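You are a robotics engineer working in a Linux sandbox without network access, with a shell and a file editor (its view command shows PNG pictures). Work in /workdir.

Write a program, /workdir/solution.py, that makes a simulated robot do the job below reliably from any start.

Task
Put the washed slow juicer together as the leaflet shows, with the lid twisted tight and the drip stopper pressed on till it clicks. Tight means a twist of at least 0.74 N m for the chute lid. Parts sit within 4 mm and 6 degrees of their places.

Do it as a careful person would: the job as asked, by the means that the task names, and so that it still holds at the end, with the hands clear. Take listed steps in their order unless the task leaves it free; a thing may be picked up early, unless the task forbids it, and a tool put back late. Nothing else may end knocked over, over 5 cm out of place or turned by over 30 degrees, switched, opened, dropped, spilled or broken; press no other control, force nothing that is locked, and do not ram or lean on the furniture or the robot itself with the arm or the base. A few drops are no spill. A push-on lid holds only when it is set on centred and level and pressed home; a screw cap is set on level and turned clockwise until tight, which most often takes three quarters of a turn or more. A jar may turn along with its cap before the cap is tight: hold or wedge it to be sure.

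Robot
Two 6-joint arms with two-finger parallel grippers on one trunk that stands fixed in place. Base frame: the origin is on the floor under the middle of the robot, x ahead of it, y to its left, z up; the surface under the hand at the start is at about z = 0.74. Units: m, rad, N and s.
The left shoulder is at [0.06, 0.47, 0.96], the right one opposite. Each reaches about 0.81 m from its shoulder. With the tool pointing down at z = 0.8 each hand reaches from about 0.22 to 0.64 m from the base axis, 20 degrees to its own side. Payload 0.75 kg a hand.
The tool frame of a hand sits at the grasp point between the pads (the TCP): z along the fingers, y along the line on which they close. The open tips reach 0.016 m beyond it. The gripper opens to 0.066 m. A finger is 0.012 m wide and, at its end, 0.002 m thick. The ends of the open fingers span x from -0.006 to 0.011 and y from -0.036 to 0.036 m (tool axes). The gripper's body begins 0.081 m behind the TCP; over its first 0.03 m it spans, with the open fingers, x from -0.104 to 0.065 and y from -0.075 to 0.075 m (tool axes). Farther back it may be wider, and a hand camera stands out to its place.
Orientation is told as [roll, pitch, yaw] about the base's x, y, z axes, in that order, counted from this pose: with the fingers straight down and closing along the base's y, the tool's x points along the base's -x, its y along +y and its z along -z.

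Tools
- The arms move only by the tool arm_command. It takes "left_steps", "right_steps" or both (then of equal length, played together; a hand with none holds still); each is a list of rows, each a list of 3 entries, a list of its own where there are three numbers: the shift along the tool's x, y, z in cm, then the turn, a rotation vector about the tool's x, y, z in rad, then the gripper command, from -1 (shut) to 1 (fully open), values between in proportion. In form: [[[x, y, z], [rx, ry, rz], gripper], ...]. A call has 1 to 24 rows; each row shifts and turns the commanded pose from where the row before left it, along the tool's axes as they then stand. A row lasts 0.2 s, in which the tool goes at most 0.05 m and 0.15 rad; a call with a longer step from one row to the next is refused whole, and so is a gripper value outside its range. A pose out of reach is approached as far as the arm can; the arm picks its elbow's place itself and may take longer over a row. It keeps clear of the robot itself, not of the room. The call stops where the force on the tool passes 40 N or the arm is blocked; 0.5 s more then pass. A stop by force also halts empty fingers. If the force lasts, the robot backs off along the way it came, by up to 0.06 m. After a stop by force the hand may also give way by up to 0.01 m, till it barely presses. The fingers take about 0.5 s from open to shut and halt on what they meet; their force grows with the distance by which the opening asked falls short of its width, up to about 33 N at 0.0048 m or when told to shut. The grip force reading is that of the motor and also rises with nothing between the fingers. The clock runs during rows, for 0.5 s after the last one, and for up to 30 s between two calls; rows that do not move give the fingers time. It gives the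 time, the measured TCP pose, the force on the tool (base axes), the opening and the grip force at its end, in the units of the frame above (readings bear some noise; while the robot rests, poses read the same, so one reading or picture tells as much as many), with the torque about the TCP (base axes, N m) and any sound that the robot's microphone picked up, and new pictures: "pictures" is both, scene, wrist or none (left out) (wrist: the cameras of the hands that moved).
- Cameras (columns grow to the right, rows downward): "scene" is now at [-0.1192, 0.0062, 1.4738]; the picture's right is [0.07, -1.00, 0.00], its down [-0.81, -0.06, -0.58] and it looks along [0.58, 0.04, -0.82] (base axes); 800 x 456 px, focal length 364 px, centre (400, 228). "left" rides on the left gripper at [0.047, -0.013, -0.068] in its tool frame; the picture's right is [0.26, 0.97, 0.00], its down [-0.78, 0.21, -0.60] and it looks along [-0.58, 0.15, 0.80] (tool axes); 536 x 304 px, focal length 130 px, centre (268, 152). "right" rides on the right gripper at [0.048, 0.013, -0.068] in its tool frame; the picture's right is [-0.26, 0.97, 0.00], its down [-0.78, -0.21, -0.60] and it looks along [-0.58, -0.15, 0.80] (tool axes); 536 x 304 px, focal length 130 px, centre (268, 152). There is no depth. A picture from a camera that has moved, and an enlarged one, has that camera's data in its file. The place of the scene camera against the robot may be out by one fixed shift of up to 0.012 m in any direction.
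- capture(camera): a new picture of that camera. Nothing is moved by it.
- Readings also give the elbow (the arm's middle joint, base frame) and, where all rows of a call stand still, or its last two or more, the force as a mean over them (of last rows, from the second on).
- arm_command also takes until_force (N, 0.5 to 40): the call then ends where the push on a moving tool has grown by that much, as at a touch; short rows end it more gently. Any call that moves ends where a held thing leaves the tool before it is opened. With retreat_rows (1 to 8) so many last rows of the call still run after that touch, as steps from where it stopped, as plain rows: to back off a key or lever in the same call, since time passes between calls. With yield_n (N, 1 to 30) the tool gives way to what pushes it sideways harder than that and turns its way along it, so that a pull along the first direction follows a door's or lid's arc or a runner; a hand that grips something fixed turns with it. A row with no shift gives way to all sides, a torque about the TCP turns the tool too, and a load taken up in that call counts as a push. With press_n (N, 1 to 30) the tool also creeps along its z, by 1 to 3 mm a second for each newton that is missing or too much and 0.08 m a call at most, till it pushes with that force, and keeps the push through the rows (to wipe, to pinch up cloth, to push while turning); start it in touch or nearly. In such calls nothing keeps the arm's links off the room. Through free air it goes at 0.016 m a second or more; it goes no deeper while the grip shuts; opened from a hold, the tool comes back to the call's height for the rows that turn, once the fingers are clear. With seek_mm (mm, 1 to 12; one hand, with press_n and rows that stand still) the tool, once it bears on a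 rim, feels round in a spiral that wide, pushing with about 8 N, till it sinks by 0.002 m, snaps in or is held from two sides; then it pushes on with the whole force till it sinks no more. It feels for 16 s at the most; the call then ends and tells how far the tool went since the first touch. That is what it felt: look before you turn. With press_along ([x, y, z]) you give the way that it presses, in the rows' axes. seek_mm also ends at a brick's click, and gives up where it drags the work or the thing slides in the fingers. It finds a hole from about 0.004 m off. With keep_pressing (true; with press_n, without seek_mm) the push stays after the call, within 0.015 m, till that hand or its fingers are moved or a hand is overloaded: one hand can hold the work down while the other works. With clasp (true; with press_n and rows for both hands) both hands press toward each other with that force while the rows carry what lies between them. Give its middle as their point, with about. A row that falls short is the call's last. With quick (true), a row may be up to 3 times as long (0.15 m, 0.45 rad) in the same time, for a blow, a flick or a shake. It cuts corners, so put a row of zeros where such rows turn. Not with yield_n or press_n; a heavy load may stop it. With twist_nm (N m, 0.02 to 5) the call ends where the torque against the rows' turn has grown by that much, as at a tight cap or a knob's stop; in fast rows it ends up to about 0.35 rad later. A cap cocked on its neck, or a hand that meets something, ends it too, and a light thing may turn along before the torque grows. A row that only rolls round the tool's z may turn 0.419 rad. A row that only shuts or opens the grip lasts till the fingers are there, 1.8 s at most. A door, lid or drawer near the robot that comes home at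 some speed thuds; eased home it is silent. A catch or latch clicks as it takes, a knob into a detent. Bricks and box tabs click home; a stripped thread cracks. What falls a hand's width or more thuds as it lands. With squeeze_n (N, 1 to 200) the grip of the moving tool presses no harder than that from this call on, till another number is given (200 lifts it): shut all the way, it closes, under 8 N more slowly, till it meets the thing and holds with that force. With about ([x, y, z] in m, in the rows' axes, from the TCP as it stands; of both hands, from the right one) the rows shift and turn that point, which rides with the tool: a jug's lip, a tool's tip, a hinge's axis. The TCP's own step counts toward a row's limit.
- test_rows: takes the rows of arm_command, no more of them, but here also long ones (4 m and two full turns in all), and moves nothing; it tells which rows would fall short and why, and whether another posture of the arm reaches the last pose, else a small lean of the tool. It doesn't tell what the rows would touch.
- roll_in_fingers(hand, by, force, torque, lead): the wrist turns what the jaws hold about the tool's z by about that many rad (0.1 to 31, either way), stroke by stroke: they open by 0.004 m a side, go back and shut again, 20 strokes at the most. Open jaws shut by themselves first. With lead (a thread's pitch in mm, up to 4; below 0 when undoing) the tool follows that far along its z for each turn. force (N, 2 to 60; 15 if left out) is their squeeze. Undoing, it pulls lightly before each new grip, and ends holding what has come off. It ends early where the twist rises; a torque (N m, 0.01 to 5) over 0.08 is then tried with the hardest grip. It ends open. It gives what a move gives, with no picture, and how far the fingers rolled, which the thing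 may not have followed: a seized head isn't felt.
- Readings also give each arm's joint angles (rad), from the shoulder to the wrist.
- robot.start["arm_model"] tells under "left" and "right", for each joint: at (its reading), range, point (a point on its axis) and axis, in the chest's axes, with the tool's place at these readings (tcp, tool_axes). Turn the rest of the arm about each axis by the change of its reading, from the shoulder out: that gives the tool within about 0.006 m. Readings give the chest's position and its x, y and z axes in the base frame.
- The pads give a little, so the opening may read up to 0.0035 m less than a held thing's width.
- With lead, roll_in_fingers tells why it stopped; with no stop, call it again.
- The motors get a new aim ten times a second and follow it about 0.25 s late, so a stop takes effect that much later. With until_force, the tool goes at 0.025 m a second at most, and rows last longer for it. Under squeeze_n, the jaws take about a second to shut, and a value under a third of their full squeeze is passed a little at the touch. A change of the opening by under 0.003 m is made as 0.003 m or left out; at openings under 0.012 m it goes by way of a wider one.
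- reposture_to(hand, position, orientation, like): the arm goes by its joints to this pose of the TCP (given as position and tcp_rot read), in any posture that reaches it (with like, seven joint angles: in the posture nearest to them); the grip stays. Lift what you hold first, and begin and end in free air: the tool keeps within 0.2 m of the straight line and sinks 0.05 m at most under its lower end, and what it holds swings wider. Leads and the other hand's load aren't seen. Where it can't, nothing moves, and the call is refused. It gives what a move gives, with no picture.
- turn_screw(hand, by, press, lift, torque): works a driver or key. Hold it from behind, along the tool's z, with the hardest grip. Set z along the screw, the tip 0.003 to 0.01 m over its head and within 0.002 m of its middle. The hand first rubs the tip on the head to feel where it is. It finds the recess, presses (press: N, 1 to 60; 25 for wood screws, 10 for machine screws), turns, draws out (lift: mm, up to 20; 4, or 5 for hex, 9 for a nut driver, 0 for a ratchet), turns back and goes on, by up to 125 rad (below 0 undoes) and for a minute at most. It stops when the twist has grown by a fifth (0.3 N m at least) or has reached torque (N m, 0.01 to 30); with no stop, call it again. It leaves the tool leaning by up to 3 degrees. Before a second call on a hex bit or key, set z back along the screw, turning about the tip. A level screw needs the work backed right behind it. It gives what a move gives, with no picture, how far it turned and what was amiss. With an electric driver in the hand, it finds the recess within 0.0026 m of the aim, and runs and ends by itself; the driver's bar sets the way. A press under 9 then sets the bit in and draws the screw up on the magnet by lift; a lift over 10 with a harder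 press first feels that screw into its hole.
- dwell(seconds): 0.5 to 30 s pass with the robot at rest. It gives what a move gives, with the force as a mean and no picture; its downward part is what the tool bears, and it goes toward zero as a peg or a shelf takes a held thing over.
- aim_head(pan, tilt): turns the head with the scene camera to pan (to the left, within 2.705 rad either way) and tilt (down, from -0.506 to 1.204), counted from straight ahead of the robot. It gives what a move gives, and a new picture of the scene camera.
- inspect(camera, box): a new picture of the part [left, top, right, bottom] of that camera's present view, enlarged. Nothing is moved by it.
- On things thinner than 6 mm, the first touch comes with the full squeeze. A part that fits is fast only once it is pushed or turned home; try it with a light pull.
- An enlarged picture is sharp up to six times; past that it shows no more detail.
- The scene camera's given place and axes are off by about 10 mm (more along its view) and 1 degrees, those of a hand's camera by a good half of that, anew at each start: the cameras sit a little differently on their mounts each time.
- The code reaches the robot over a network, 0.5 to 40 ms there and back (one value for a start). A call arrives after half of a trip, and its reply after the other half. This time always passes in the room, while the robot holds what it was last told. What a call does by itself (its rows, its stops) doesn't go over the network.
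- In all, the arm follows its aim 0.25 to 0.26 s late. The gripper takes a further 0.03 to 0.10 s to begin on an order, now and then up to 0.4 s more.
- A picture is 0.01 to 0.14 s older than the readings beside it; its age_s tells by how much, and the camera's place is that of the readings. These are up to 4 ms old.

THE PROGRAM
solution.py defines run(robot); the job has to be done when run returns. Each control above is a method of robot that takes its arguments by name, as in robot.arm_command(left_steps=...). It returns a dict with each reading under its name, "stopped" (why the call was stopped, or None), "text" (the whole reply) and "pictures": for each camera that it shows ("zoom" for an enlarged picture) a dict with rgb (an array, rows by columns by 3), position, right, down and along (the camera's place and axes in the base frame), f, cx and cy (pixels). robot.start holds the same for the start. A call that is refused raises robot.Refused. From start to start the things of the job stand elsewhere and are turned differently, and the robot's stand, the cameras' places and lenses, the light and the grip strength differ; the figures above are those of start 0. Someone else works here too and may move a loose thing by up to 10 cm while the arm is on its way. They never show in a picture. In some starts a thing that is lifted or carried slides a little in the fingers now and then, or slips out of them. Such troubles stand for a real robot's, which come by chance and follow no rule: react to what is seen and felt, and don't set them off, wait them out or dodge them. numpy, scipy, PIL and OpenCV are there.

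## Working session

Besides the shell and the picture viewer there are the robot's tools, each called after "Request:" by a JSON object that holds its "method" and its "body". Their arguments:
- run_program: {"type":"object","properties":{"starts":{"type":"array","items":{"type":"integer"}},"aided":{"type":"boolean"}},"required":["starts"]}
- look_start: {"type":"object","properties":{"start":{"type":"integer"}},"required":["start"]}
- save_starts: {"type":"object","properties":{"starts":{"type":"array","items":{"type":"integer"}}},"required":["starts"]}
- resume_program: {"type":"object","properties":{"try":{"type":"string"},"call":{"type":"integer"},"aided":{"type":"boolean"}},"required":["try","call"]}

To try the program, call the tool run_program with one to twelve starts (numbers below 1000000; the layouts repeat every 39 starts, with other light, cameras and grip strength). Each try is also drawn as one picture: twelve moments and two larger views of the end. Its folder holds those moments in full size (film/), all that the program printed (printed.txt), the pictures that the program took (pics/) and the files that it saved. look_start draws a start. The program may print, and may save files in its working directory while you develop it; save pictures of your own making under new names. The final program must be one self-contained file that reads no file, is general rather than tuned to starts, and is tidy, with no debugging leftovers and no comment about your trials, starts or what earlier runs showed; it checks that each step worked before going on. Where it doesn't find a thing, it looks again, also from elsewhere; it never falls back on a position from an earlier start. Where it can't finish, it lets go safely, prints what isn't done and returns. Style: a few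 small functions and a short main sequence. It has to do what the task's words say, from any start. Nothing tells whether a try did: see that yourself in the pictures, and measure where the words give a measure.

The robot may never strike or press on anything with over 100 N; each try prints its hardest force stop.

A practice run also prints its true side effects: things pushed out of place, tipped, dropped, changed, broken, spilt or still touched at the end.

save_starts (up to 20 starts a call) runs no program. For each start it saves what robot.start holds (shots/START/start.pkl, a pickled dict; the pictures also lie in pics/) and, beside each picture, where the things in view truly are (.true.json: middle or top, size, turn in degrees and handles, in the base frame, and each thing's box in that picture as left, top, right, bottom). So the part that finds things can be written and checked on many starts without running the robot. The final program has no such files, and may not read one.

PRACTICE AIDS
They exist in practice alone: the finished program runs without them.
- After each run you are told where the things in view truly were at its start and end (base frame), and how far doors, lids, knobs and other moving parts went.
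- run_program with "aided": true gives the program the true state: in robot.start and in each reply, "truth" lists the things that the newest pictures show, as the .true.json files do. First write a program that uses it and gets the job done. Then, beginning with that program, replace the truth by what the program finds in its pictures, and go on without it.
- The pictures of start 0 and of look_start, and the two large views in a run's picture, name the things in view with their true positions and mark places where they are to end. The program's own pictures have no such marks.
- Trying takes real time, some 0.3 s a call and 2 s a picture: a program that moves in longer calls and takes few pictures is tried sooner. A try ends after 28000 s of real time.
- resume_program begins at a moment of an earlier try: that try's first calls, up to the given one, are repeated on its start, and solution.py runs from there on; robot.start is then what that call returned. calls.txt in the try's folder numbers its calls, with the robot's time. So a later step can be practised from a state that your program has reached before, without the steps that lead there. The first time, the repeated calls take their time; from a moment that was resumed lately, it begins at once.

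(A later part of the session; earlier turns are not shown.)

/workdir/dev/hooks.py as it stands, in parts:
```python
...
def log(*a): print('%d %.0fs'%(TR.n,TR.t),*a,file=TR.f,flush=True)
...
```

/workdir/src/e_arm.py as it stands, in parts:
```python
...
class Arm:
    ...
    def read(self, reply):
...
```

```bash
cd /workdir && sec(){ awk "/STATE $2 /,/STATE $3 /" runs/022_start$1/log.txt; }; sec 56 beaker sieve | grep  "PLAN\|LAY\|trace\|confirm\|take_stock\|DONE\|line_up" | cut -c1-150; sec 56 sieve drum | grep -v "per view\|travel\|clear_hands\|  drum \|  base " | cut -c1-170 | head -64 | tail -52
```

```text
84 105s - take_stock beaker misfit [283.4 -12.2   0. ] | true 403 -239 z0..85 t0 y137 | base base 466.7 -42.6 z0.0 t0.0 y-96 true 455 -32 z0..182 t0 y
84 105s PLAN beaker right lean 50 flip 1 pinch 0 cost 4.4 drop 0 0.1s
102 130s LAY beaker 354.1 192.1 z65.4 t89.7 y137
110 144s - trace beaker 0.13 0.71 beaker 353.5 190.7 z31.1 t90.9 y76 | true 345 203 z-8..64 t91 y-12 15.4s
111 144s - confirm True beaker 356.5 192.0 z27.6 t88.7 y77 0.4s
112 144s - take_stock beaker misfit [133.8  15.4  88.7] | true 345 203 z-8..64 t91 y-12 | base base 466.7 -42.6 z0.0 t0.0 y-96 true 455 -32 z0..182 t0
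112 144s PLAN beaker left lean 58 flip 1 pinch 0 cost 3.6 drop 0 2.0s
129 187s - line_up beaker (24, 0, 5) misfit [ 2.1 22.4  0.6] 2.1s
132 189s - line_up beaker (10, 0, 1.8) misfit [ 0.4 11.3  0.1] 1.0s
154 212s - take_stock beaker misfit [ 0.2 -3.7  0. ] | true 400 44 z12..97 t180 y-64 | base base 466.8 -42.6 z0.0 t0.0 y-96 true 455 -32 z0..182 t0 y-
154 212s DONE beaker [ 0.2 -3.7  0. ] | true 400 44 z12..97 t180 y-64
168 227s   glide r x1 miss [-1.6 -3.  -1.1] 0.7deg F [-0.7  0.7 -5. ] Mz 0.02 w55.1
170 227s   fit siev:0.95 | hand [-0.4 -0.2 -0.2  0.  -0.   0. ] sieve [ 0.   0.2 -0.3  0.1  0.  -0. ] 0.3s
170 227s       sieve 313.2 -227.4 z41.2 t0.6 y0 | true 303 -218 z41..68 t1 y-118
170 227s - pick_up  2.5s
173 232s   fit siev:0.95 base:0.57 beak:0.80 f:0.60 | hand [ 0.5  0.7  0.3  0.2 -0.2 -0. ] sieve [-0.2  0.  -0.  -0.   0.1  0. ] 0.7s
173 232s       sieve 408.7 36.6 z105.9 t1.0 y36 | true 397 47 z105..132 t1 y-82
173 232s - line_up sieve (32, 0, 5) misfit [ 3.8 26.9  1. ] 1.2s
174 234s   glide r x1 miss [ 3.9 -0.6 -0.1] 0.2deg F [ 0.2  0.2 -3.5] Mz -0.02 w55.1
176 234s   fit siev:0.87 base:0.58 beak:0.78 f:0.55 | hand [-0.  -0.  -0.1 -0.1 -0.   0.3] sieve [ 0. -0.  0.  0. -0. -0.] 0.6s
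176 234s       sieve 408.0 35.0 z97.2 t0.4 y36 | true 396 44 z97..123 t0 y-83
179 237s   trim r x3 miss [ 0.7 -0.4 -0.4] 1.0deg F [ 1.8  1.4 -0.3] Mz 0.07 w55.1
181 237s   fit siev:0.93 base:0.57 beak:0.79 f:0.55 | hand [-0.2 -0.2  0.1  0.1 -0.1 -0. ] sieve [-0.  0.  0.  0.  0. -0.] 0.6s
181 237s       sieve 411.7 34.8 z97.5 t1.0 y36 | true 400 44 z97..124 t1 y-83
181 237s - line_up sieve (18, 0, 2) misfit [ 0.6 18.5  1. ] 2.4s
182 240s   glide r x1 miss [-0.8 -1.8 -9.2] 1.2deg F [ -7.1 -10.3   6.2] Mz -0.01 w55.1
186 243s   trim r x4 miss [-1.2 -2.1 -9.2] 1.3deg F [ -5.4 -10.    8.9] Mz 0.03 w55.1
187 244s   glide r x1 miss [ -2.7  -3.9 -18.2] 2.0deg F [-4.  -7.  13.3] Mz -0.01 w55.1
191 248s   trim r x4 miss [ -3.2  -4.5 -18. ] 2.8deg F [-4.7 -6.8 11. ] Mz 0.12 w55.1
193 248s   fit siev:0.94 base:0.57 beak:0.80 f:0.50 | hand [ 0.5  0.1 -0.3  0.1  0.2 -0.1] sieve [-1.1  0.   0.1 -0.1  2.7  0. ] 0.6s
193 248s       sieve 414.9 38.9 z97.2 t0.4 y36 | true 404 49 z97..123 t0 y-82
194 251s   glide r x1 miss [-1.3  0.3 -0.5] 0.3deg F [ 7.8 13.6  0.8] Mz -0.01 w55.1
196 251s   fit siev:0.92 base:0.57 beak:0.80 f:0.50 | hand [-0.4  0.3  0.4  0.  -0.2  0. ] sieve [-0.1  0.   0.   0.   0.  -0. ] 0.7s
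196 251s       sieve 412.2 34.5 z97.3 t0.4 y36 | true 401 44 z97..123 t0 y-82
196 251s - line_up sieve (18, 0, 2) misfit [ 1.9 18.3  0.4] 1.3s
197 253s   glide r x1 miss [-2.1 -0.7 -9.3] 1.1deg F [ 3.7  3.1 13.1] Mz 0.09 w55.1
201 256s   trim r x4 miss [-2.1 -0.9 -9.4] 1.1deg F [-3.6 -6.5  7.6] Mz 0.02 w55.1
202 258s   glide r x1 miss [ -3.4  -2.4 -18.1] 2.1deg F [ 0.4 -1.1 14.7] Mz -0.02 w55.1
206 262s   trim r x4 miss [ -4.1  -3.1 -17.9] 2.2deg F [-3.3 -6.7 12.2] Mz -0.1 w55.1
208 262s   fit siev:0.93 base:0.62 beak:0.85 | hand [ 0.6 -0.1 -0.4  0.   0.1 -0. ] sieve [-0.8 -0.   0.1 -0.1  2.1  0. ] 0.6s
208 262s       sieve 414.2 37.3 z97.1 t0.1 y36 | true 403 47 z97..123 t0 y-82
209 264s   glide r x1 miss [ 0.1 -1.3 -0.1] 0.5deg F [ 7.4 12.6  1.4] Mz 0.02 w55.1
211 264s   fit siev:0.93 base:0.58 beak:0.81 | hand [-0.4  0.1 -0.   0.  -0.1  0.1] sieve [-0.  0.  0.  0. -0. -0.] 0.6s
211 264s       sieve 413.6 36.0 z97.4 t0.3 y36 | true 402 46 z97..123 t0 y-82
211 264s - line_up sieve (18, 0, 2) misfit [ 1.8 18.4  0.3] 1.2s
212 266s   glide r x1 miss [-0.9 -2.  -9.1] 1.2deg F [-1.5 -2.8  8.6] Mz 0.08 w55.1
216 269s   trim r x4 miss [-1.1 -2.1 -9.2] 1.4deg F [-4.2 -8.4  6.9] Mz 0.07 w55.1
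217 271s   glide r x1 miss [ -2.2  -3.  -18.1] 1.9deg F [-3.4 -5.1 15.4] Mz 0.04 w55.1
221 274s   trim r x4 miss [ -3.2  -4.1 -18.1] 2.1deg F [-4.9 -7.  11.2] Mz -0.02 w55.1
223 274s   fit siev:0.94 base:0.62 beak:0.85 | hand [ 0.5 -0.3 -0.2  0.   0.2 -0.1] sieve [-0.9 -0.   0.1 -0.   2.2  0. ] 0.7s
223 274s       sieve 416.5 38.1 z97.2 t0.4 y36 | true 406 48 z97..123 t0 y-82
224 277s   glide r x1 miss [-2.2  1.2 -0.4] 0.3deg F [ 7.9 11.8 -0.8] Mz -0.01 w55.1
226 277s   fit siev:0.92 base:0.62 beak:0.82 | hand [-0.1  0.1  0.1  0.  -0.   0.1] sieve [-0.  0.  0.  0. -0.  0.] 0.6s
226 277s       sieve 414.2 34.7 z97.5 t0.3 y36 | true 403 44 z97..123 t0 y-82
230 281s   trim r x4 miss [-1.3  1.2 -0.6] 0.3deg F [1.  2.5 1.1] Mz -0.11 w55.1
232 281s   fit siev:0.93 base:0.59 beak:0.83 | hand [-0.  -0.1  0.1 -0.  -0.   0. ] sieve [ 0.  0. -0. -0.  0.  0.] 0.6s
232 281s       sieve 413.3 34.7 z97.5 t0.3 y36 | true 402 45 z97..123 t0 y-82
232 281s - line_up sieve (18, 0, 2) misfit [ 1.8 18.5  0.3] 2.3s
233 283s   glide r x1 miss [-2.   0.1 -9.4] 0.9deg F [0.8 0.2 9.2] Mz 0.02 w55.1
237 286s   trim r x4 miss [-2.1 -0.3 -9.4] 1.0deg F [-4.6 -7.2  7.7] Mz -0.02 w55.1
238 288s   glide r x1 miss [ -3.1  -1.9 -18.1] 2.0deg F [-3.7 -8.7 12.8] Mz 0.06 w55.1
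242 292s   trim r x4 miss [ -3.2  -2.9 -18.2] 2.2deg F [-2.8 -3.9 12.4] Mz -0.01 w55.1
244 292s   fit siev:0.94 base:0.63 beak:0.80 | hand [ 0.1 -0.4 -0.1 -0.   0.2 -0.1] sieve [-0.8  0.   0.  -0.   2.  -0. ] 0.6s
```

```bash
cd /workdir && sec(){ echo "=== $1 $2"; awk "/STATE $2 /,/STATE $3 /" runs/022_start$1/log.txt | grep  "PLAN.*lean\|LAY\|DROP\|trace\|confirm\|FAILED\|TROUBLE\|fit $4\|per view" | awk '/LAY|DROP/{f=1} f' | cut -c1-140 | head -${5:-8}; }; sec 49 basket auger bask 5; sec 51 cage basket cage 5; sec 54 basket auger bask 5; sec 49 auger lid auge 16; sec 52 auger lid auge 14; sec 49 pusher xx push 5;  sec 49 sieve drum siev 5; sec 39 sieve drum siev 12; sec 52 seal cage seal 12; sec 56 seal cage seal 12
```

```text
=== 49 basket
614 787s LAY basket 275.5 -44.1 z77.1 t78.4 y-137
622 801s - trace basket 0.23 0.89 basket 286.4 -45.8 z41.4 t85.6 y17 | true 283 -49 z-20..112 t86 y-75 18.0s
623 801s   fit bask:0.86 | basket [-2.5  0.7 -1.1  0.1  0.1  0. ] 0.1s
623 801s - confirm True basket 285.0 -45.6 z43.9 t85.8 y17 0.3s
624 801s TROUBLE in plan_part Trouble no grasp takes the basket to its place
=== 51 cage
356 463s LAY cage 359.1 197.9 z88.4 t80.1 y48
363 476s - trace cage 0.24 0.92 cage 355.5 198.4 z46.9 t84.8 y-22 | true 375 193 z-24..127 t85 y58 20.8s
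364 476s   fit cage:0.95 | cage [-1.3 -0.7 -0.7 -0.  -0.   0. ] 0.3s
364 476s - confirm True cage 354.5 198.0 z48.1 t84.8 y-22 0.6s
365 476s TROUBLE in plan_part Trouble no grasp takes the cage to its place
=== 54 basket
384 492s LAY basket 352.6 221.3 z87.5 t81.8 y-147
392 506s - trace basket 0.24 0.95 basket 355.1 210.8 z42.3 t85.6 y-9 | true 360 227 z-25..117 t86 y79 18.7s
393 506s   fit bask:0.87 | basket [-1.7 -0.7 -0.9 -0.1  0.1 -0. ] 0.2s
393 506s - confirm True basket 354.0 210.3 z44.0 t85.7 y-8 0.5s
394 506s TROUBLE in plan_part Trouble no grasp takes the basket to its place
=== 49 auger
649 880s LAY auger 356.2 162.8 z74.1 t96.2 y106
656 890s - trace auger 0.10 0.65 auger 358.5 170.1 z37.5 t96.3 y120 | true 348 158 z-27..87 t98 y-139 13.5s
657 890s   fit auge:0.47 | auger [ 1.5  3.2 -2.1 -7.   4.8  0. ] 0.1s
657 890s - confirm False auger 358.5 170.1 z37.5 t96.3 y120 0.3s
658 890s   fit auge:0.28 | auger [ 0.6  0.   0.  -0.   0.  -0. ] 0.1s
658 890s - confirm False auger 671.3 254.9 z0.0 t0.0 y0 0.2s
662 910s      per view []
663 910s - confirm True auger 406.8 305.8 z37.0 t94.5 y-96 0.0s
664 919s PLAN auger left lean 50 flip 0 pinch 0 cost 1.9 drop 0 0.3s
667 924s   fit auge:0.02 f:1.00 | hand [-0.3 -0.1 -0.1  0.1 -0.1 -0. ] auger [ 0.2  0.2  2.5 -0.2  0.2  0. ] 0.2s
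667 924s      per view [['auger 88 0.00'], ['auger 102 0.03']]
667 924s   fit auge:0.06 f:1.00 | hand [-0.1 -0.1 -0.2  0.1 -0.1 -0.2] auger [ 0.3 -0.1  2.6  4.3  7.  -0. ] 0.3s
667 924s      per view [['auger 87 0.11'], ['auger 110 0.02']]
667 924s   fit auge:0.02 f:1.00 | hand [ 0.  -0.2 -0.5  0.2 -0.1 -0.3] auger [-1.2  2.   0.8 -4.8 -3.2  0. ] 0.2s
667 924s      per view [['auger 87 0.02'], ['auger 72 0.01']]
667 924s TROUBLE in pick_up Trouble the auger is not where it was
=== 52 auger
472 795s LAY auger 332.9 -222.3 z83.4 t100.3 y78
479 804s - trace auger 0.09 0.54 auger 347.2 -230.5 z36.9 t99.8 y-30 | true 346 -202 z-27..87 t98 y-110 19.8s
480 804s   fit auge:0.39 | auger [ -4.3  -2.3   7.7   0.7 -15.9  -0. ] 0.1s
480 804s - confirm False auger 347.2 -230.5 z36.9 t99.8 y-30 0.3s
484 830s      per view []
485 830s - confirm True auger 421.3 312.9 z37.0 t94.8 y-95 0.0s
486 840s PLAN auger left lean 60 flip 0 pinch 0 cost 3.0 drop 0 0.9s
489 846s   fit auge:0.04 f:0.98 | hand [-1.1  0.6  1.1 -0.3  0.2  0. ] auger [ 0.4 -0.9  0.2  1.1  0.4  0. ] 0.2s
489 846s      per view [['auger 85 0.11'], ['auger 141 0.01']]
489 846s   fit auge:0.04 f:0.98 | hand [-1.2  2.1  2.3 -0.7  0.5  0.2] auger [ 0.  -0.2  1.1  1.9  3.7  0. ] 0.2s
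489 846s      per view [['auger 85 0.08'], ['auger 141 0.03']]
489 846s   fit auge:0.06 f:0.98 | hand [-1.2  1.7  1.9 -0.7  0.6  0.2] auger [ 0.6  1.2  3.5  2.8  1.2 -0. ] 0.2s
489 846s      per view [['auger 86 0.12'], ['auger 141 0.03']]
489 846s TROUBLE in pick_up Trouble the auger is not where it was
=== 49 pusher
869 1265s DROP pusher 554.0 -179.9 z206.6 t30.5 y-40
876 1274s - trace pusher 0.09 0.75 pusher 553.2 -149.2 z37.7 t103.2 y64 | true 556 -152 z-18..64 t81 y7 20.8s
877 1274s   fit push:0.49 | pusher [ 2.3 -2.8 -2.3 -6.3 -5.7  0. ] 0.1s
877 1274s - confirm False pusher 553.2 -149.2 z37.7 t103.2 y64 0.3s
881 1300s      per view []
=== 49 sieve
174 219s DROP sieve 413.8 -55.9 z142.9 t21.2 y76
182 231s - trace sieve 0.08 0.86 sieve 394.8 -53.7 z25.7 t168.4 y13 | true 388 -56 z-3..47 t160 y77 19.5s
183 231s   fit siev:0.97 | sieve [  5.9   0.8 -12.4  -0.6  -8.4  -0. ] 0.1s
183 231s - confirm True sieve 388.3 -53.1 z36.6 t160.0 y11 0.3s
184 231s PLAN sieve right lean 140 flip 1 pinch 0 cost 10.7 drop 0 1.3s
=== 39 sieve
154 200s DROP sieve 377.6 -48.0 z132.2 t5.5 y-26
161 209s - trace sieve 0.05 0.82 sieve 351.6 -29.3 z19.8 t57.1 y135 | true 353 -44 z-5..43 t20 y88 15.7s
162 209s   fit siev:0.53 | sieve [ 0.4  1.9  2.  -2.9 -9.4  0. ] 0.1s
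162 209s - confirm False sieve 351.6 -29.3 z19.8 t57.1 y135 0.3s
163 209s   fit siev:0.54 | sieve [-1.  -1.1  0.   0.  -0.  -0. ] 0.1s
163 209s - confirm False sieve 354.6 -26.3 z0.0 t0.0 y-0 0.3s
167 231s      per view []
172 248s      per view []
173 248s - confirm True sieve 416.7 -198.6 z29.0 t91.4 y-70 0.0s
174 262s PLAN sieve right lean 40 flip 1 pinch 0 cost 6.5 drop 0 1.5s
177 268s      per view [['sieve 328 0.08'], ['sieve 150 0.01']]
177 268s      per view [['sieve 333 0.10'], ['sieve 146 0.01']]
=== 52 seal
305 402s DROP seal 374.9 116.3 z165.9 t10.5 y-93
312 414s - trace seal 0.05 0.65 seal 380.0 100.4 z-0.0 t0.0 y-0 | true 375 118 z-1..27 t38 y79 10.8s
313 414s   fit seal:0.46 | seal [-0.7 -3.3 -0.  -0.  -0.  -0. ] 0.1s
313 414s - confirm False seal 380.0 100.4 z-0.0 t0.0 y-0 0.2s
314 414s   fit seal:0.46 | seal [-0.7 -3.3 -0.  -0.  -0.  -0. ] 0.1s
314 414s - confirm False seal 380.0 100.4 z-0.0 t0.0 y-0 0.2s
318 431s      per view []
319 431s - confirm True seal 409.7 257.4 z15.1 t90.0 y-96 0.0s
320 439s PLAN seal left lean 46 flip 1 pinch 0 cost 23.8 drop 55 7.1s
323 450s   fit seal:0.03 f:0.98 | hand [-0.1 -0.7 -0.8  0.2  0.1 -0.1] seal [ 0.7 -0.1 -0.4 -0.   0.   0. ] 0.2s
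323 450s      per view [['seal 69 0.03'], ['seal 72 0.03']]
323 450s   fit seal:0.03 f:0.98 | hand [ 0.4 -1.1 -0.1  0.4  0.2 -0. ] seal [ 0.4 -0.6  0.1  0.3  0.2 -0. ] 0.3s
=== 56 seal
654 738s DROP seal 400.5 -120.8 z379.1 t0.8 y52
662 755s - trace seal 0.02 0.74 seal 260.0 -521.7 z14.5 t91.5 y147 | true 251 -513 z-6..33 t90 y-123 9.5s
663 755s   fit seal:1.00 | seal [-0.5 -0.   0.2  0.6 -1.1 -0. ] 0.1s
663 755s - confirm True seal 259.9 -521.6 z15.0 t90.4 y147 0.2s
664 755s PLAN seal right lean 110 flip 1 pinch 0 cost 4.3 drop 0 0.4s
667 782s      per view [['seal 52 1.00'], ['seal 68 0.96']]
669 782s      per view [['seal 52 1.00'], ['seal 68 0.94']]
678 793s      per view [['seal 120 0.72'], ['seal 63 0.97']]
681 797s   fit seal:0.81 f:1.00 f:1.00 | hand [-0.7 -1.  -0.6  0.2 -0.2  0.2] seal [ 0.3 -0.1 -0.  -0.  -0.1 -0. ] 0.3s
681 797s      per view [['seal 120 0.77'], ['seal 64 0.89']]
690 804s   fit seal:0.80 f:1.00 f:1.00 | hand [-0.3 -0.5 -0.1  0.1 -0.1  0.1] seal [ 0.   0.1 -0.  -0.1 -0.4  0. ] 0.3s
690 804s      per view [['seal 120 0.72'], ['seal 61 0.93']]
```

```bash
cd /workdir && awk "/STATE seal /,/STATE cage /" runs/022_start56/log.txt | grep  "PLAN\|DROP\|trace\|confirm\|FAILED\|TROUBLE\|take_stock\|line_up\|lose" | awk '/DROP/{f=1} f' | cut -c1-130 | uniq -c | head -36; grep -h "per view" runs/022_start*/log.txt | python3 -c "
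import sys,re,collections,numpy as np
D=collections.defaultdict(list)
for l in sys.stdin:
    m=re.findall(r\"'(\w+) (\d+) ([\d.]+)'\",l)
    if len(m)==2 and m[0][0]==m[1][0]:
        n0,s0,n1,s1=int(m[0][1]),float(m[0][2]),int(m[1][1]),float(m[1][2]); tot=(n0*s0+n1*s1)/(n0+n1)
        if tot>(.42 if m[0][0] in('beaker','drum') else .55): D[m[0][0]].append((s0,s1,tot,n0/(n0+n1)))
for k,v in D.items(): v=np.array(v); print(k,len(v),'wrist min,p5,med',np.percentile(v[:,0],[0,5,50]).round(2),'head',np.percentile(v[:,1],[0,5,50]).round(2),'tot',np.percentile(v[:,2],[0,5,50]).round(2),'wrist part',np.percentile(v[:,3],[5,50]).round(2))
"
```

```text
      1 654 738s DROP seal 400.5 -120.8 z379.1 t0.8 y52
      1 656 743s - lose seal 0.0s
      1 662 755s - trace seal 0.02 0.74 seal 260.0 -521.7 z14.5 t91.5 y147 | true 251 -513 z-6..33 t90 y-123 9.5s
      1 663 755s - confirm True seal 259.9 -521.6 z15.0 t90.4 y147 0.2s
      1 664 755s - take_stock seal misfit [ 530.  -110.5   90.4] | true 251 -513 z-6..33 t90 y-123 | base base 466.9 -42.5 z0.0 t0.0 y-96 
      1 664 755s PLAN seal None 7.1s
      1 664 755s PLAN seal None 1.8s
      1 664 755s PLAN seal None 1.2s
      1 664 755s PLAN seal None 0.1s
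      1 664 755s PLAN seal None 0.2s
      1 664 755s PLAN seal None 1.3s
      1 664 755s PLAN seal right lean 110 flip 1 pinch 0 cost 4.3 drop 0 0.4s
      1 681 797s - line_up seal (30, 0, 15) misfit [24.2  0.1  0.5] 0.7s
      1 699 813s - take_stock seal misfit [ 218.9 -111.7   89.5] | true 313 -183 z-6..33 t90 y-90 | base base 466.9 -42.5 z0.0 t0.0 y-96 t
      1 699 813s PLAN seal None 8.9s
      1 699 813s PLAN seal None 2.5s
      1 699 813s PLAN seal None 2.1s
      2 699 813s PLAN seal None 0.3s
      1 699 813s PLAN seal None 2.1s
      1 699 813s PLAN seal right lean 60 flip 1 pinch 0 cost 3.5 drop 0 0.1s
      1 714 845s - line_up seal (30, 0, 15) misfit [29.  -0.7  0.3] 0.5s
      1 727 857s - take_stock seal misfit [ 219.3 -110.9   90.3] | true 313 -190 z-6..33 t90 y-89 | base base 466.9 -42.5 z0.0 t0.0 y-96 t
      1 727 857s PLAN seal None 5.9s
      1 727 857s PLAN seal None 2.6s
      1 727 857s PLAN seal None 1.9s
      2 727 857s PLAN seal None 0.2s
      1 727 857s PLAN seal None 2.2s
      1 727 857s PLAN seal right lean 60 flip 1 pinch 0 cost 3.5 drop 0 0.1s
      1 743 888s - line_up seal (30, 0, 15) misfit [29.4  0.4  0.2] 0.5s
      1 760 904s - take_stock seal misfit [ 219.2 -110.8   90.5] | true 312 -191 z-6..33 t90 y-90 | base base 466.9 -42.5 z0.0 t0.0 y-96 t
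      1 760 904s PLAN seal None 7.3s
      1 760 904s PLAN seal None 2.5s
      1 760 904s PLAN seal None 2.1s
      2 760 904s PLAN seal None 0.3s
      1 760 904s PLAN seal None 1.9s
      1 760 904s PLAN seal right lean 60 flip 1 pinch 0 cost 3.6 drop 0 0.1s
pot 95 wrist min,p5,med [0.86 0.89 0.96] head [0.64 0.69 0.96] tot [0.79 0.83 0.95] wrist part [0.46 0.58]
beaker 99 wrist min,p5,med [0.37 0.47 0.71] head [0.37 0.47 0.74] tot [0.42 0.5  0.71] wrist part [0.41 0.65]
sieve 125 wrist min,p5,med [0.65 0.88 0.96] head [0.   0.5  0.92] tot [0.63 0.88 0.95] wrist part [0.54 0.83]
drum 100 wrist min,p5,med [0.13 0.57 0.74] head [0.67 0.7  0.78] tot [0.63 0.67 0.76] wrist part [0.24 0.34]
stopper 118 wrist min,p5,med [0.55 0.79 0.97] head [0.05 0.17 0.95] tot [0.57 0.69 0.93] wrist part [0.48 0.6 ]
seal 89 wrist min,p5,med [0.58 0.74 0.95] head [0.   0.57 0.94] tot [0.6  0.74 0.94] wrist part [0.51 0.72]
cage 91 wrist min,p5,med [0.27 0.76 0.9 ] head [0.5  0.67 0.91] tot [0.7  0.74 0.89] wrist part [0.22 0.33]
basket 78 wrist min,p5,med [0.17 0.8  0.91] head [0.48 0.82 0.96] tot [0.67 0.83 0.93] wrist part [0.28 0.43]
auger 107 wrist min,p5,med [0.49 0.63 0.87] head [0.43 0.54 0.91] tot [0.56 0.61 0.88] wrist part [0.38 0.55]
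lid 130 wrist min,p5,med [0.12 0.82 0.9 ] head [0.87 0.91 0.98] tot [0.6  0.9  0.94] wrist part [0.34 0.4 ]
hopper 89 wrist min,p5,med [0.38 0.75 0.95] head [0.84 0.89 0.97] tot [0.62 0.8  0.94] wrist part [0.3  0.41]
pusher 64 wrist min,p5,med [0.   0.74 0.83] head [0.56 0.72 0.83] tot [0.65 0.74 0.83] wrist part [0.21 0.45]
```

```bash
cd /workdir && python3 - <<'E'
import re,glob
for f in sorted(glob.glob('runs/022_start*/log.txt')):
    L=open(f).read().split('\n')
    for i,l in enumerate(L):
        m=re.findall(r"'(\w+) (\d+) ([\d.]+)'",l)
        if 'per view' in l and len(m)==2 and m[0][0]==m[1][0]:
            n0,s0,n1,s1=int(m[0][1]),float(m[0][2]),int(m[1][1]),float(m[1][2]); tot=(n0*s0+n1*s1)/(n0+n1)
            if tot>(.42 if m[0][0] in('beaker','drum') else .55) and s0<.45:
                prev=[x for x in L[:i] if ' - ' in x or 'travel' in x or 'PLAN' in x or 'glide' in x][-1]
                print(f[14:16],l.split()[0],m,'|',L[i+1].split('s  ')[1].strip()[:90],'|',prev.split('s ',1)[1][:24])
E
```

```text
39 228 [('drum', '214', '0.13'), ('drum', '660', '0.80')] | drum 493.2 257.1 z7.2 t6.8 y-93 | true 492 242 z-9..99 t7 y-92 |   glide l x1 miss [ 1.4 
42 730 [('pusher', '3', '0.00'), ('pusher', '194', '0.82')] | pusher 446.1 -180.5 z13.3 t80.8 y97 | true 446 -186 z-12..58 t81 y-33 |   travel r miss 7
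49 107 [('beaker', '130', '0.37'), ('beaker', '55', '0.76')] | beaker 368.8 -168.5 z28.8 t90.4 y-119 | true 368 -172 z-8..64 t91 y151 |   glide r x1 miss [-2.3 
49 155 [('beaker', '253', '0.40'), ('beaker', '153', '0.59')] | beaker 472.1 90.5 z11.4 t0.6 y-100 | true 468 89 z12..97 t180 y-34 |   glide r x1 miss [-0.7 
49 614 [('basket', '214', '0.17'), ('basket', '544', '0.86')] | basket 275.5 -44.1 z77.1 t78.4 y-137 | true 274 -48 z12..153 t78 y-76 |   travel l miss 2
49 718 [('lid', '192', '0.12'), ('lid', '288', '0.92')] | lid 664.3 -237.5 z0.6 t0.1 y1 | true 665 -237 z0..75 t0 y-113 |   glide r x1 miss [ 0.2 
51 356 [('cage', '184', '0.27'), ('cage', '984', '0.93')] | cage 359.1 197.9 z88.4 t80.1 y48 | true 379 192 z15..173 t80 y62 |   travel l miss 4
56 122 [('beaker', '410', '0.39'), ('beaker', '387', '0.50')] | beaker 355.5 192.0 z64.5 t88.5 y77 | true 343 203 z29..102 t91 y-11 |   glide l x1 miss [-0.7 
56 1230 [('hopper', '254', '0.38'), ('hopper', '271', '0.84')] | hopper 490.6 -44.2 z269.7 t0.5 y144 | true 481 -34 z267..314 t0 y-135 |   travel r miss 4
```

```bash
cd /workdir && awk '$1>=218 && $1<=240' runs/022_start39/log.txt | grep -v "per view" | cut -c1-170; echo; awk '$1>=704 && $1<=730' runs/022_start49/log.txt | grep -v "per view" | cut -c1-190; grep -h "stopped in" runs/022_start49/log.txt | grep "  !" | grep -v twist | cut -c1-200
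```

```text
219 413s   fit drum:0.85 cage:0.84 f:1.00 | hand [-0.1 -0.   0.6  0.   0.   0.1] drum [ 0.  -0.1  0.2  0.   0.  -0. ] 0.4s
219 413s       drum 491.1 254.2 z0.3 t0.0 y-91 | true 489 238 z0..80 t0 y-90
220 416s   glide l x1 miss [-1.5 -0.5  1.2] 0.3deg F [ 1.3 -1.3  3.3] Mz 0.03 w23.6
222 416s   fit drum:0.85 cage:0.90 f:1.00 | hand [ 0.2 -0.1 -0.6  0.1  0.  -0. ] drum [ 0.   0.1 -0.1  0.  -0.   0. ] 0.4s
222 416s       drum 491.2 254.2 z0.2 t0.0 y-91 | true 489 238 z0..80 t0 y-90
223 418s   glide l x1 miss [-0.8 -1.7  0.8] 0.4deg F [0.6 1.1 3.1] Mz -0.04 w23.6
224 419s   trim l x1 miss [-0.6 -0.4  0.6] 0.5deg F [-0.4  0.7  0.8] Mz 0.04 w23.6
225 420s - grasp w3.1 g31.9 0.0s
226 422s   glide l x1 miss [ 1.4 -0.6  4.7] 0.5deg F [-0.2  0.3 -6.9] Mz -0.06 w1.9
228 422s   fit drum:0.39 cage:0.92 f:0.00 f:0.52 | hand [ 4.6 -0.8  2.9  0.1  0.8  0.1] drum [ 1.2 -3.5 -7.4  5.7  4.3 -1.8] 0.4s
228 422s       drum 478.0 252.2 z24.2 t6.5 y-93 | true 492 242 z-9..99 t7 y-92
228 422s   fit drum:0.63 cage:0.92 f:0.00 f:0.50 | hand [ 3.7  6.  10.9 -1.2  0.1  0.9] drum [  1.4   4.  -15.    4.7   3.3  -2.2] 0.5s
228 422s       drum 493.2 257.1 z7.2 t6.8 y-93 | true 492 242 z-9..99 t7 y-92
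228 422s - pick_up  4.6s
229 426s    ! arm_command stopped in row 4 (left hand): the held thing left the tool; the commanded pose is now the measured one
229 426s TROUBLE in set_down Stopped the left arm was stopped: stopped in row 4 (left hand): the held thing left the tool; the commanded pose is now the measured one
230 426s - lose drum 0.0s
232 429s   glide l x1 miss [ 1.  -0.   3.4] 0.5deg F [-0.3 -0.1 -4.9] Mz -0.05 w11.0
233 433s   travel l miss 8
233 433s - clear_hands  0.2s
235 433s - trace drum 0.08 0.83 drum 502.7 238.6 z-0.0 t0.0 y-100 | true 500 223 z0..80 t0 y-99 65.3s
237 433s   fit drum:0.85 | drum [ 0.   0.   0.   0.   0.  -0.1] 0.3s
237 433s       drum 502.7 238.6 z0.0 t0.0 y-100 | true 500 223 z0..80 t0 y-99
237 433s - confirm True drum 502.7 238.6 z0.0 t0.0 y-100 1.6s
238 433s   fit base:0.82 | base [ 0. -0.  0.  0. -0.  0.] 0.2s
238 433s       base 466.4 22.6 z0.0 t0.0 y-79 | true 466 7 z0..182 t0 y-78
238 433s - take_stock drum misfit [ 212.7 -121.3   21.3] | true 500 223 z0..80 t0 y-99 | base base 466.4 22.6 z0.0 t0.0 y-79 true 466 7 z0..182 t0 y-78 68.9s
238 433s PLAN drum left lean 22 flip 0 pinch 1 cost 1.7 drop 0 3.0s
238 433s - plan_part  3.1s
239 471s   travel l miss 3

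704 1026s - trace auger 0.08 0.65 auger 351.3 161.9 z39.4 t99.4 y109 | true 347 160 z-27..87 t98 y-139 15.2s
705 1026s   fit auge:0.54 | auger [-1.1  1.3  9.  -2.7  7.8  0. ] 0.1s
705 1026s       auger 345.9 168.2 z39.0 t107.1 y113 | true 347 160 z-27..87 t98 y-139
705 1026s - confirm False auger 351.3 161.9 z39.4 t99.4 y109 0.4s
706 1026s   fit auge:0.18 | auger [-1.8  0.6 -0.  -0.  -0.  -0. ] 0.1s
706 1026s       auger 669.4 255.7 z-0.0 t0.0 y-0 | true 347 160 z-27..87 t98 y-139
706 1026s - confirm False auger 671.2 255.1 z0.0 t0.0 y0 0.3s
706 1026s - find auger False False | true 347 160 z-27..87 t98 y-139 1.1s
707 1026s   fit base:0.66 drum:0.65 | base [-0. -0.  0. -0.  0.  0.] drum [ 0.   0.1 -0.1  0.  -0.  -0. ] 0.3s
707 1026s       base 524.7 11.7 z0.0 t0.0 y-100 | true 521 11 z0..182 t0 y-99
707 1026s       drum 537.7 8.1 z120.8 t0.3 y-99 | true 534 8 z120..200 t0 y-98
707 1026s - take_stock lid misfit [ 279.6 -187.8    0. ] | true 669 -243 z0..75 t0 y-120 | base base 524.7 11.7 z0.0 t0.0 y-100 true 521 11 z0..182 t0 y-99 18.7s
707 1026s PLAN lid right lean 45 flip 0 pinch 0 cost 1.9 drop 0 0.1s
707 1026s - plan_part  0.1s
708 1049s   travel r miss 5
710 1049s   fit lid:0.89 push:0.79 f:0.51 f:0.90 | hand [ 0.2  0.6  0.7 -0.1  0.1  0.2] lid [ 0.1 -0.  -0.1 -0.   0.   0. ] 0.4s
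710 1049s       lid 668.8 -244.5 z-0.1 t0.0 y0 | true 669 -243 z0..75 t0 y-120
712 1049s   fit lid:0.90 push:0.79 f:0.65 f:0.90 | hand [-0.3 -0.2  0.3  0.1 -0.   0. ] lid [ 0.   0.  -0.1 -0.   0.   0. ] 0.3s
712 1049s       lid 668.8 -244.5 z-0.2 t0.0 y0 | true 669 -243 z0..75 t0 y-120
713 1052s   glide r x1 miss [-0.7  2.8  2.2] 0.5deg F [-11.   -3.3   2.6] Mz 0.14 w65.6
714 1053s   trim r x1 miss [-0.3 -0.5  0.2] 1.1deg F [-4.7 -0.9  1.7] Mz 0.0 w65.6
715 1054s - grasp w48.8 g27.8 0.0s
716 1056s   glide r x1 miss [ 0.2 -0.2  5.7] 0.3deg F [ 4.8  0.9 -5. ] Mz 0.0 w50.4
718 1056s   fit lid:0.12 f:0.60 f:0.60 | hand [ 0.6  2.9  1.6 -0.4  0.2 -0.1] lid [ 0.6  1.7  0.4 -2.3  2.1 -0. ] 0.4s
718 1056s       lid 668.6 -238.7 z33.1 t3.5 y1 | true 665 -237 z0..75 t0 y-113
718 1056s   fit lid:0.61 f:0.00 f:0.30 | hand [15.1  4.5 12.3 -0.7  1.5  0. ] lid [  2.4   6.2 -14.1   0.8  -1.6   0. ] 0.4s
718 1056s       lid 664.3 -237.5 z0.6 t0.1 y1 | true 665 -237 z0..75 t0 y-113
718 1056s - pick_up  3.3s
719 1059s    ! arm_command stopped in row 1 (right hand): the held thing left the tool; the commanded pose is now the measured one
719 1059s TROUBLE in set_down Stopped the right arm was stopped: stopped in row 1 (right hand): the held thing left the tool; the commanded pose is now the measured one
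720 1060s - lose lid 0.0s
722 1063s   glide r x1 miss [-0.3  0.4  1.9] 0.7deg F [12.5  2.4 -3.1] Mz -0.12 w58.8
723 1067s   travel r miss 10
723 1067s - clear_hands  0.3s
725 1067s - trace auger 0.06 0.73 auger 347.9 162.8 z38.5 t98.3 y-47 | true 347 160 z-27..87 t98 y-139 18.2s
726 1067s   fit auge:0.64 | auger [-1.4  7.1  2.3  9.8 -0.6 -0. ] 0.1s
726 1067s       auger 349.7 161.8 z39.4 t97.5 y-59 | true 347 160 z-27..87 t98 y-139
726 1067s - confirm True auger 349.7 161.8 z39.4 t97.5 y-59 0.3s
726 1067s - trace lid 0.09 0.94 lid 664.8 -237.7 z-0.0 t0.0 y-0 | true 665 -237 z0..75 t0 y-113 1.1s
727 1067s   fit lid:0.91 | lid [ 0.1  0.1 -0.  -0.   0.  -0. ] 0.2s
727 1067s       lid 664.9 -237.6 z-0.0 t0.0 y-0 | true 665 -237 z0..75 t0 y-113
727 1067s - confirm True lid 664.9 -237.6 z-0.0 t0.0 y-0 0.4s
728 1067s   fit base:0.66 drum:0.68 | base [-0. -0.  0. -0.  0.  0.] drum [-0.   0.1 -0.   0.   0.  -0. ] 0.4s
728 1067s       base 524.7 11.8 z0.0 t0.0 y-100 | true 521 11 z0..182 t0 y-99
728 1067s       drum 537.8 8.1 z120.7 t0.3 y-99 | true 534 8 z120..200 t0 y-98
728 1067s - take_stock lid misfit [ 271.7 -187.7    0. ] | true 665 -237 z0..75 t0 y-113 | base base 524.7 11.8 z0.0 t0.0 y-100 true 521 11 z0..182 t0 y-99 23.4s
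728 1067s PLAN lid right lean 45 flip 0 pinch 0 cost 1.9 drop 0 0.1s
728 1067s - plan_part  0.1s
729 1095s   travel r miss 6
109 142s    ! arm_command stopped in row 1 (right hand): the force on the tool passed its limit at 40 N (the readings are from after the stop); the commanded pose is now the measured one
719 1059s    ! arm_command stopped in row 1 (right hand): the held thing left the tool; the commanded pose is now the measured one
798 1185s    ! arm_command stopped in row 5 (left hand): the torque grew by the amount asked; the commanded pose is now the measured one
809 1197s    ! arm_command stopped in row 3 (left hand): the torque grew by the amount asked; the commanded pose is now the measured one
```

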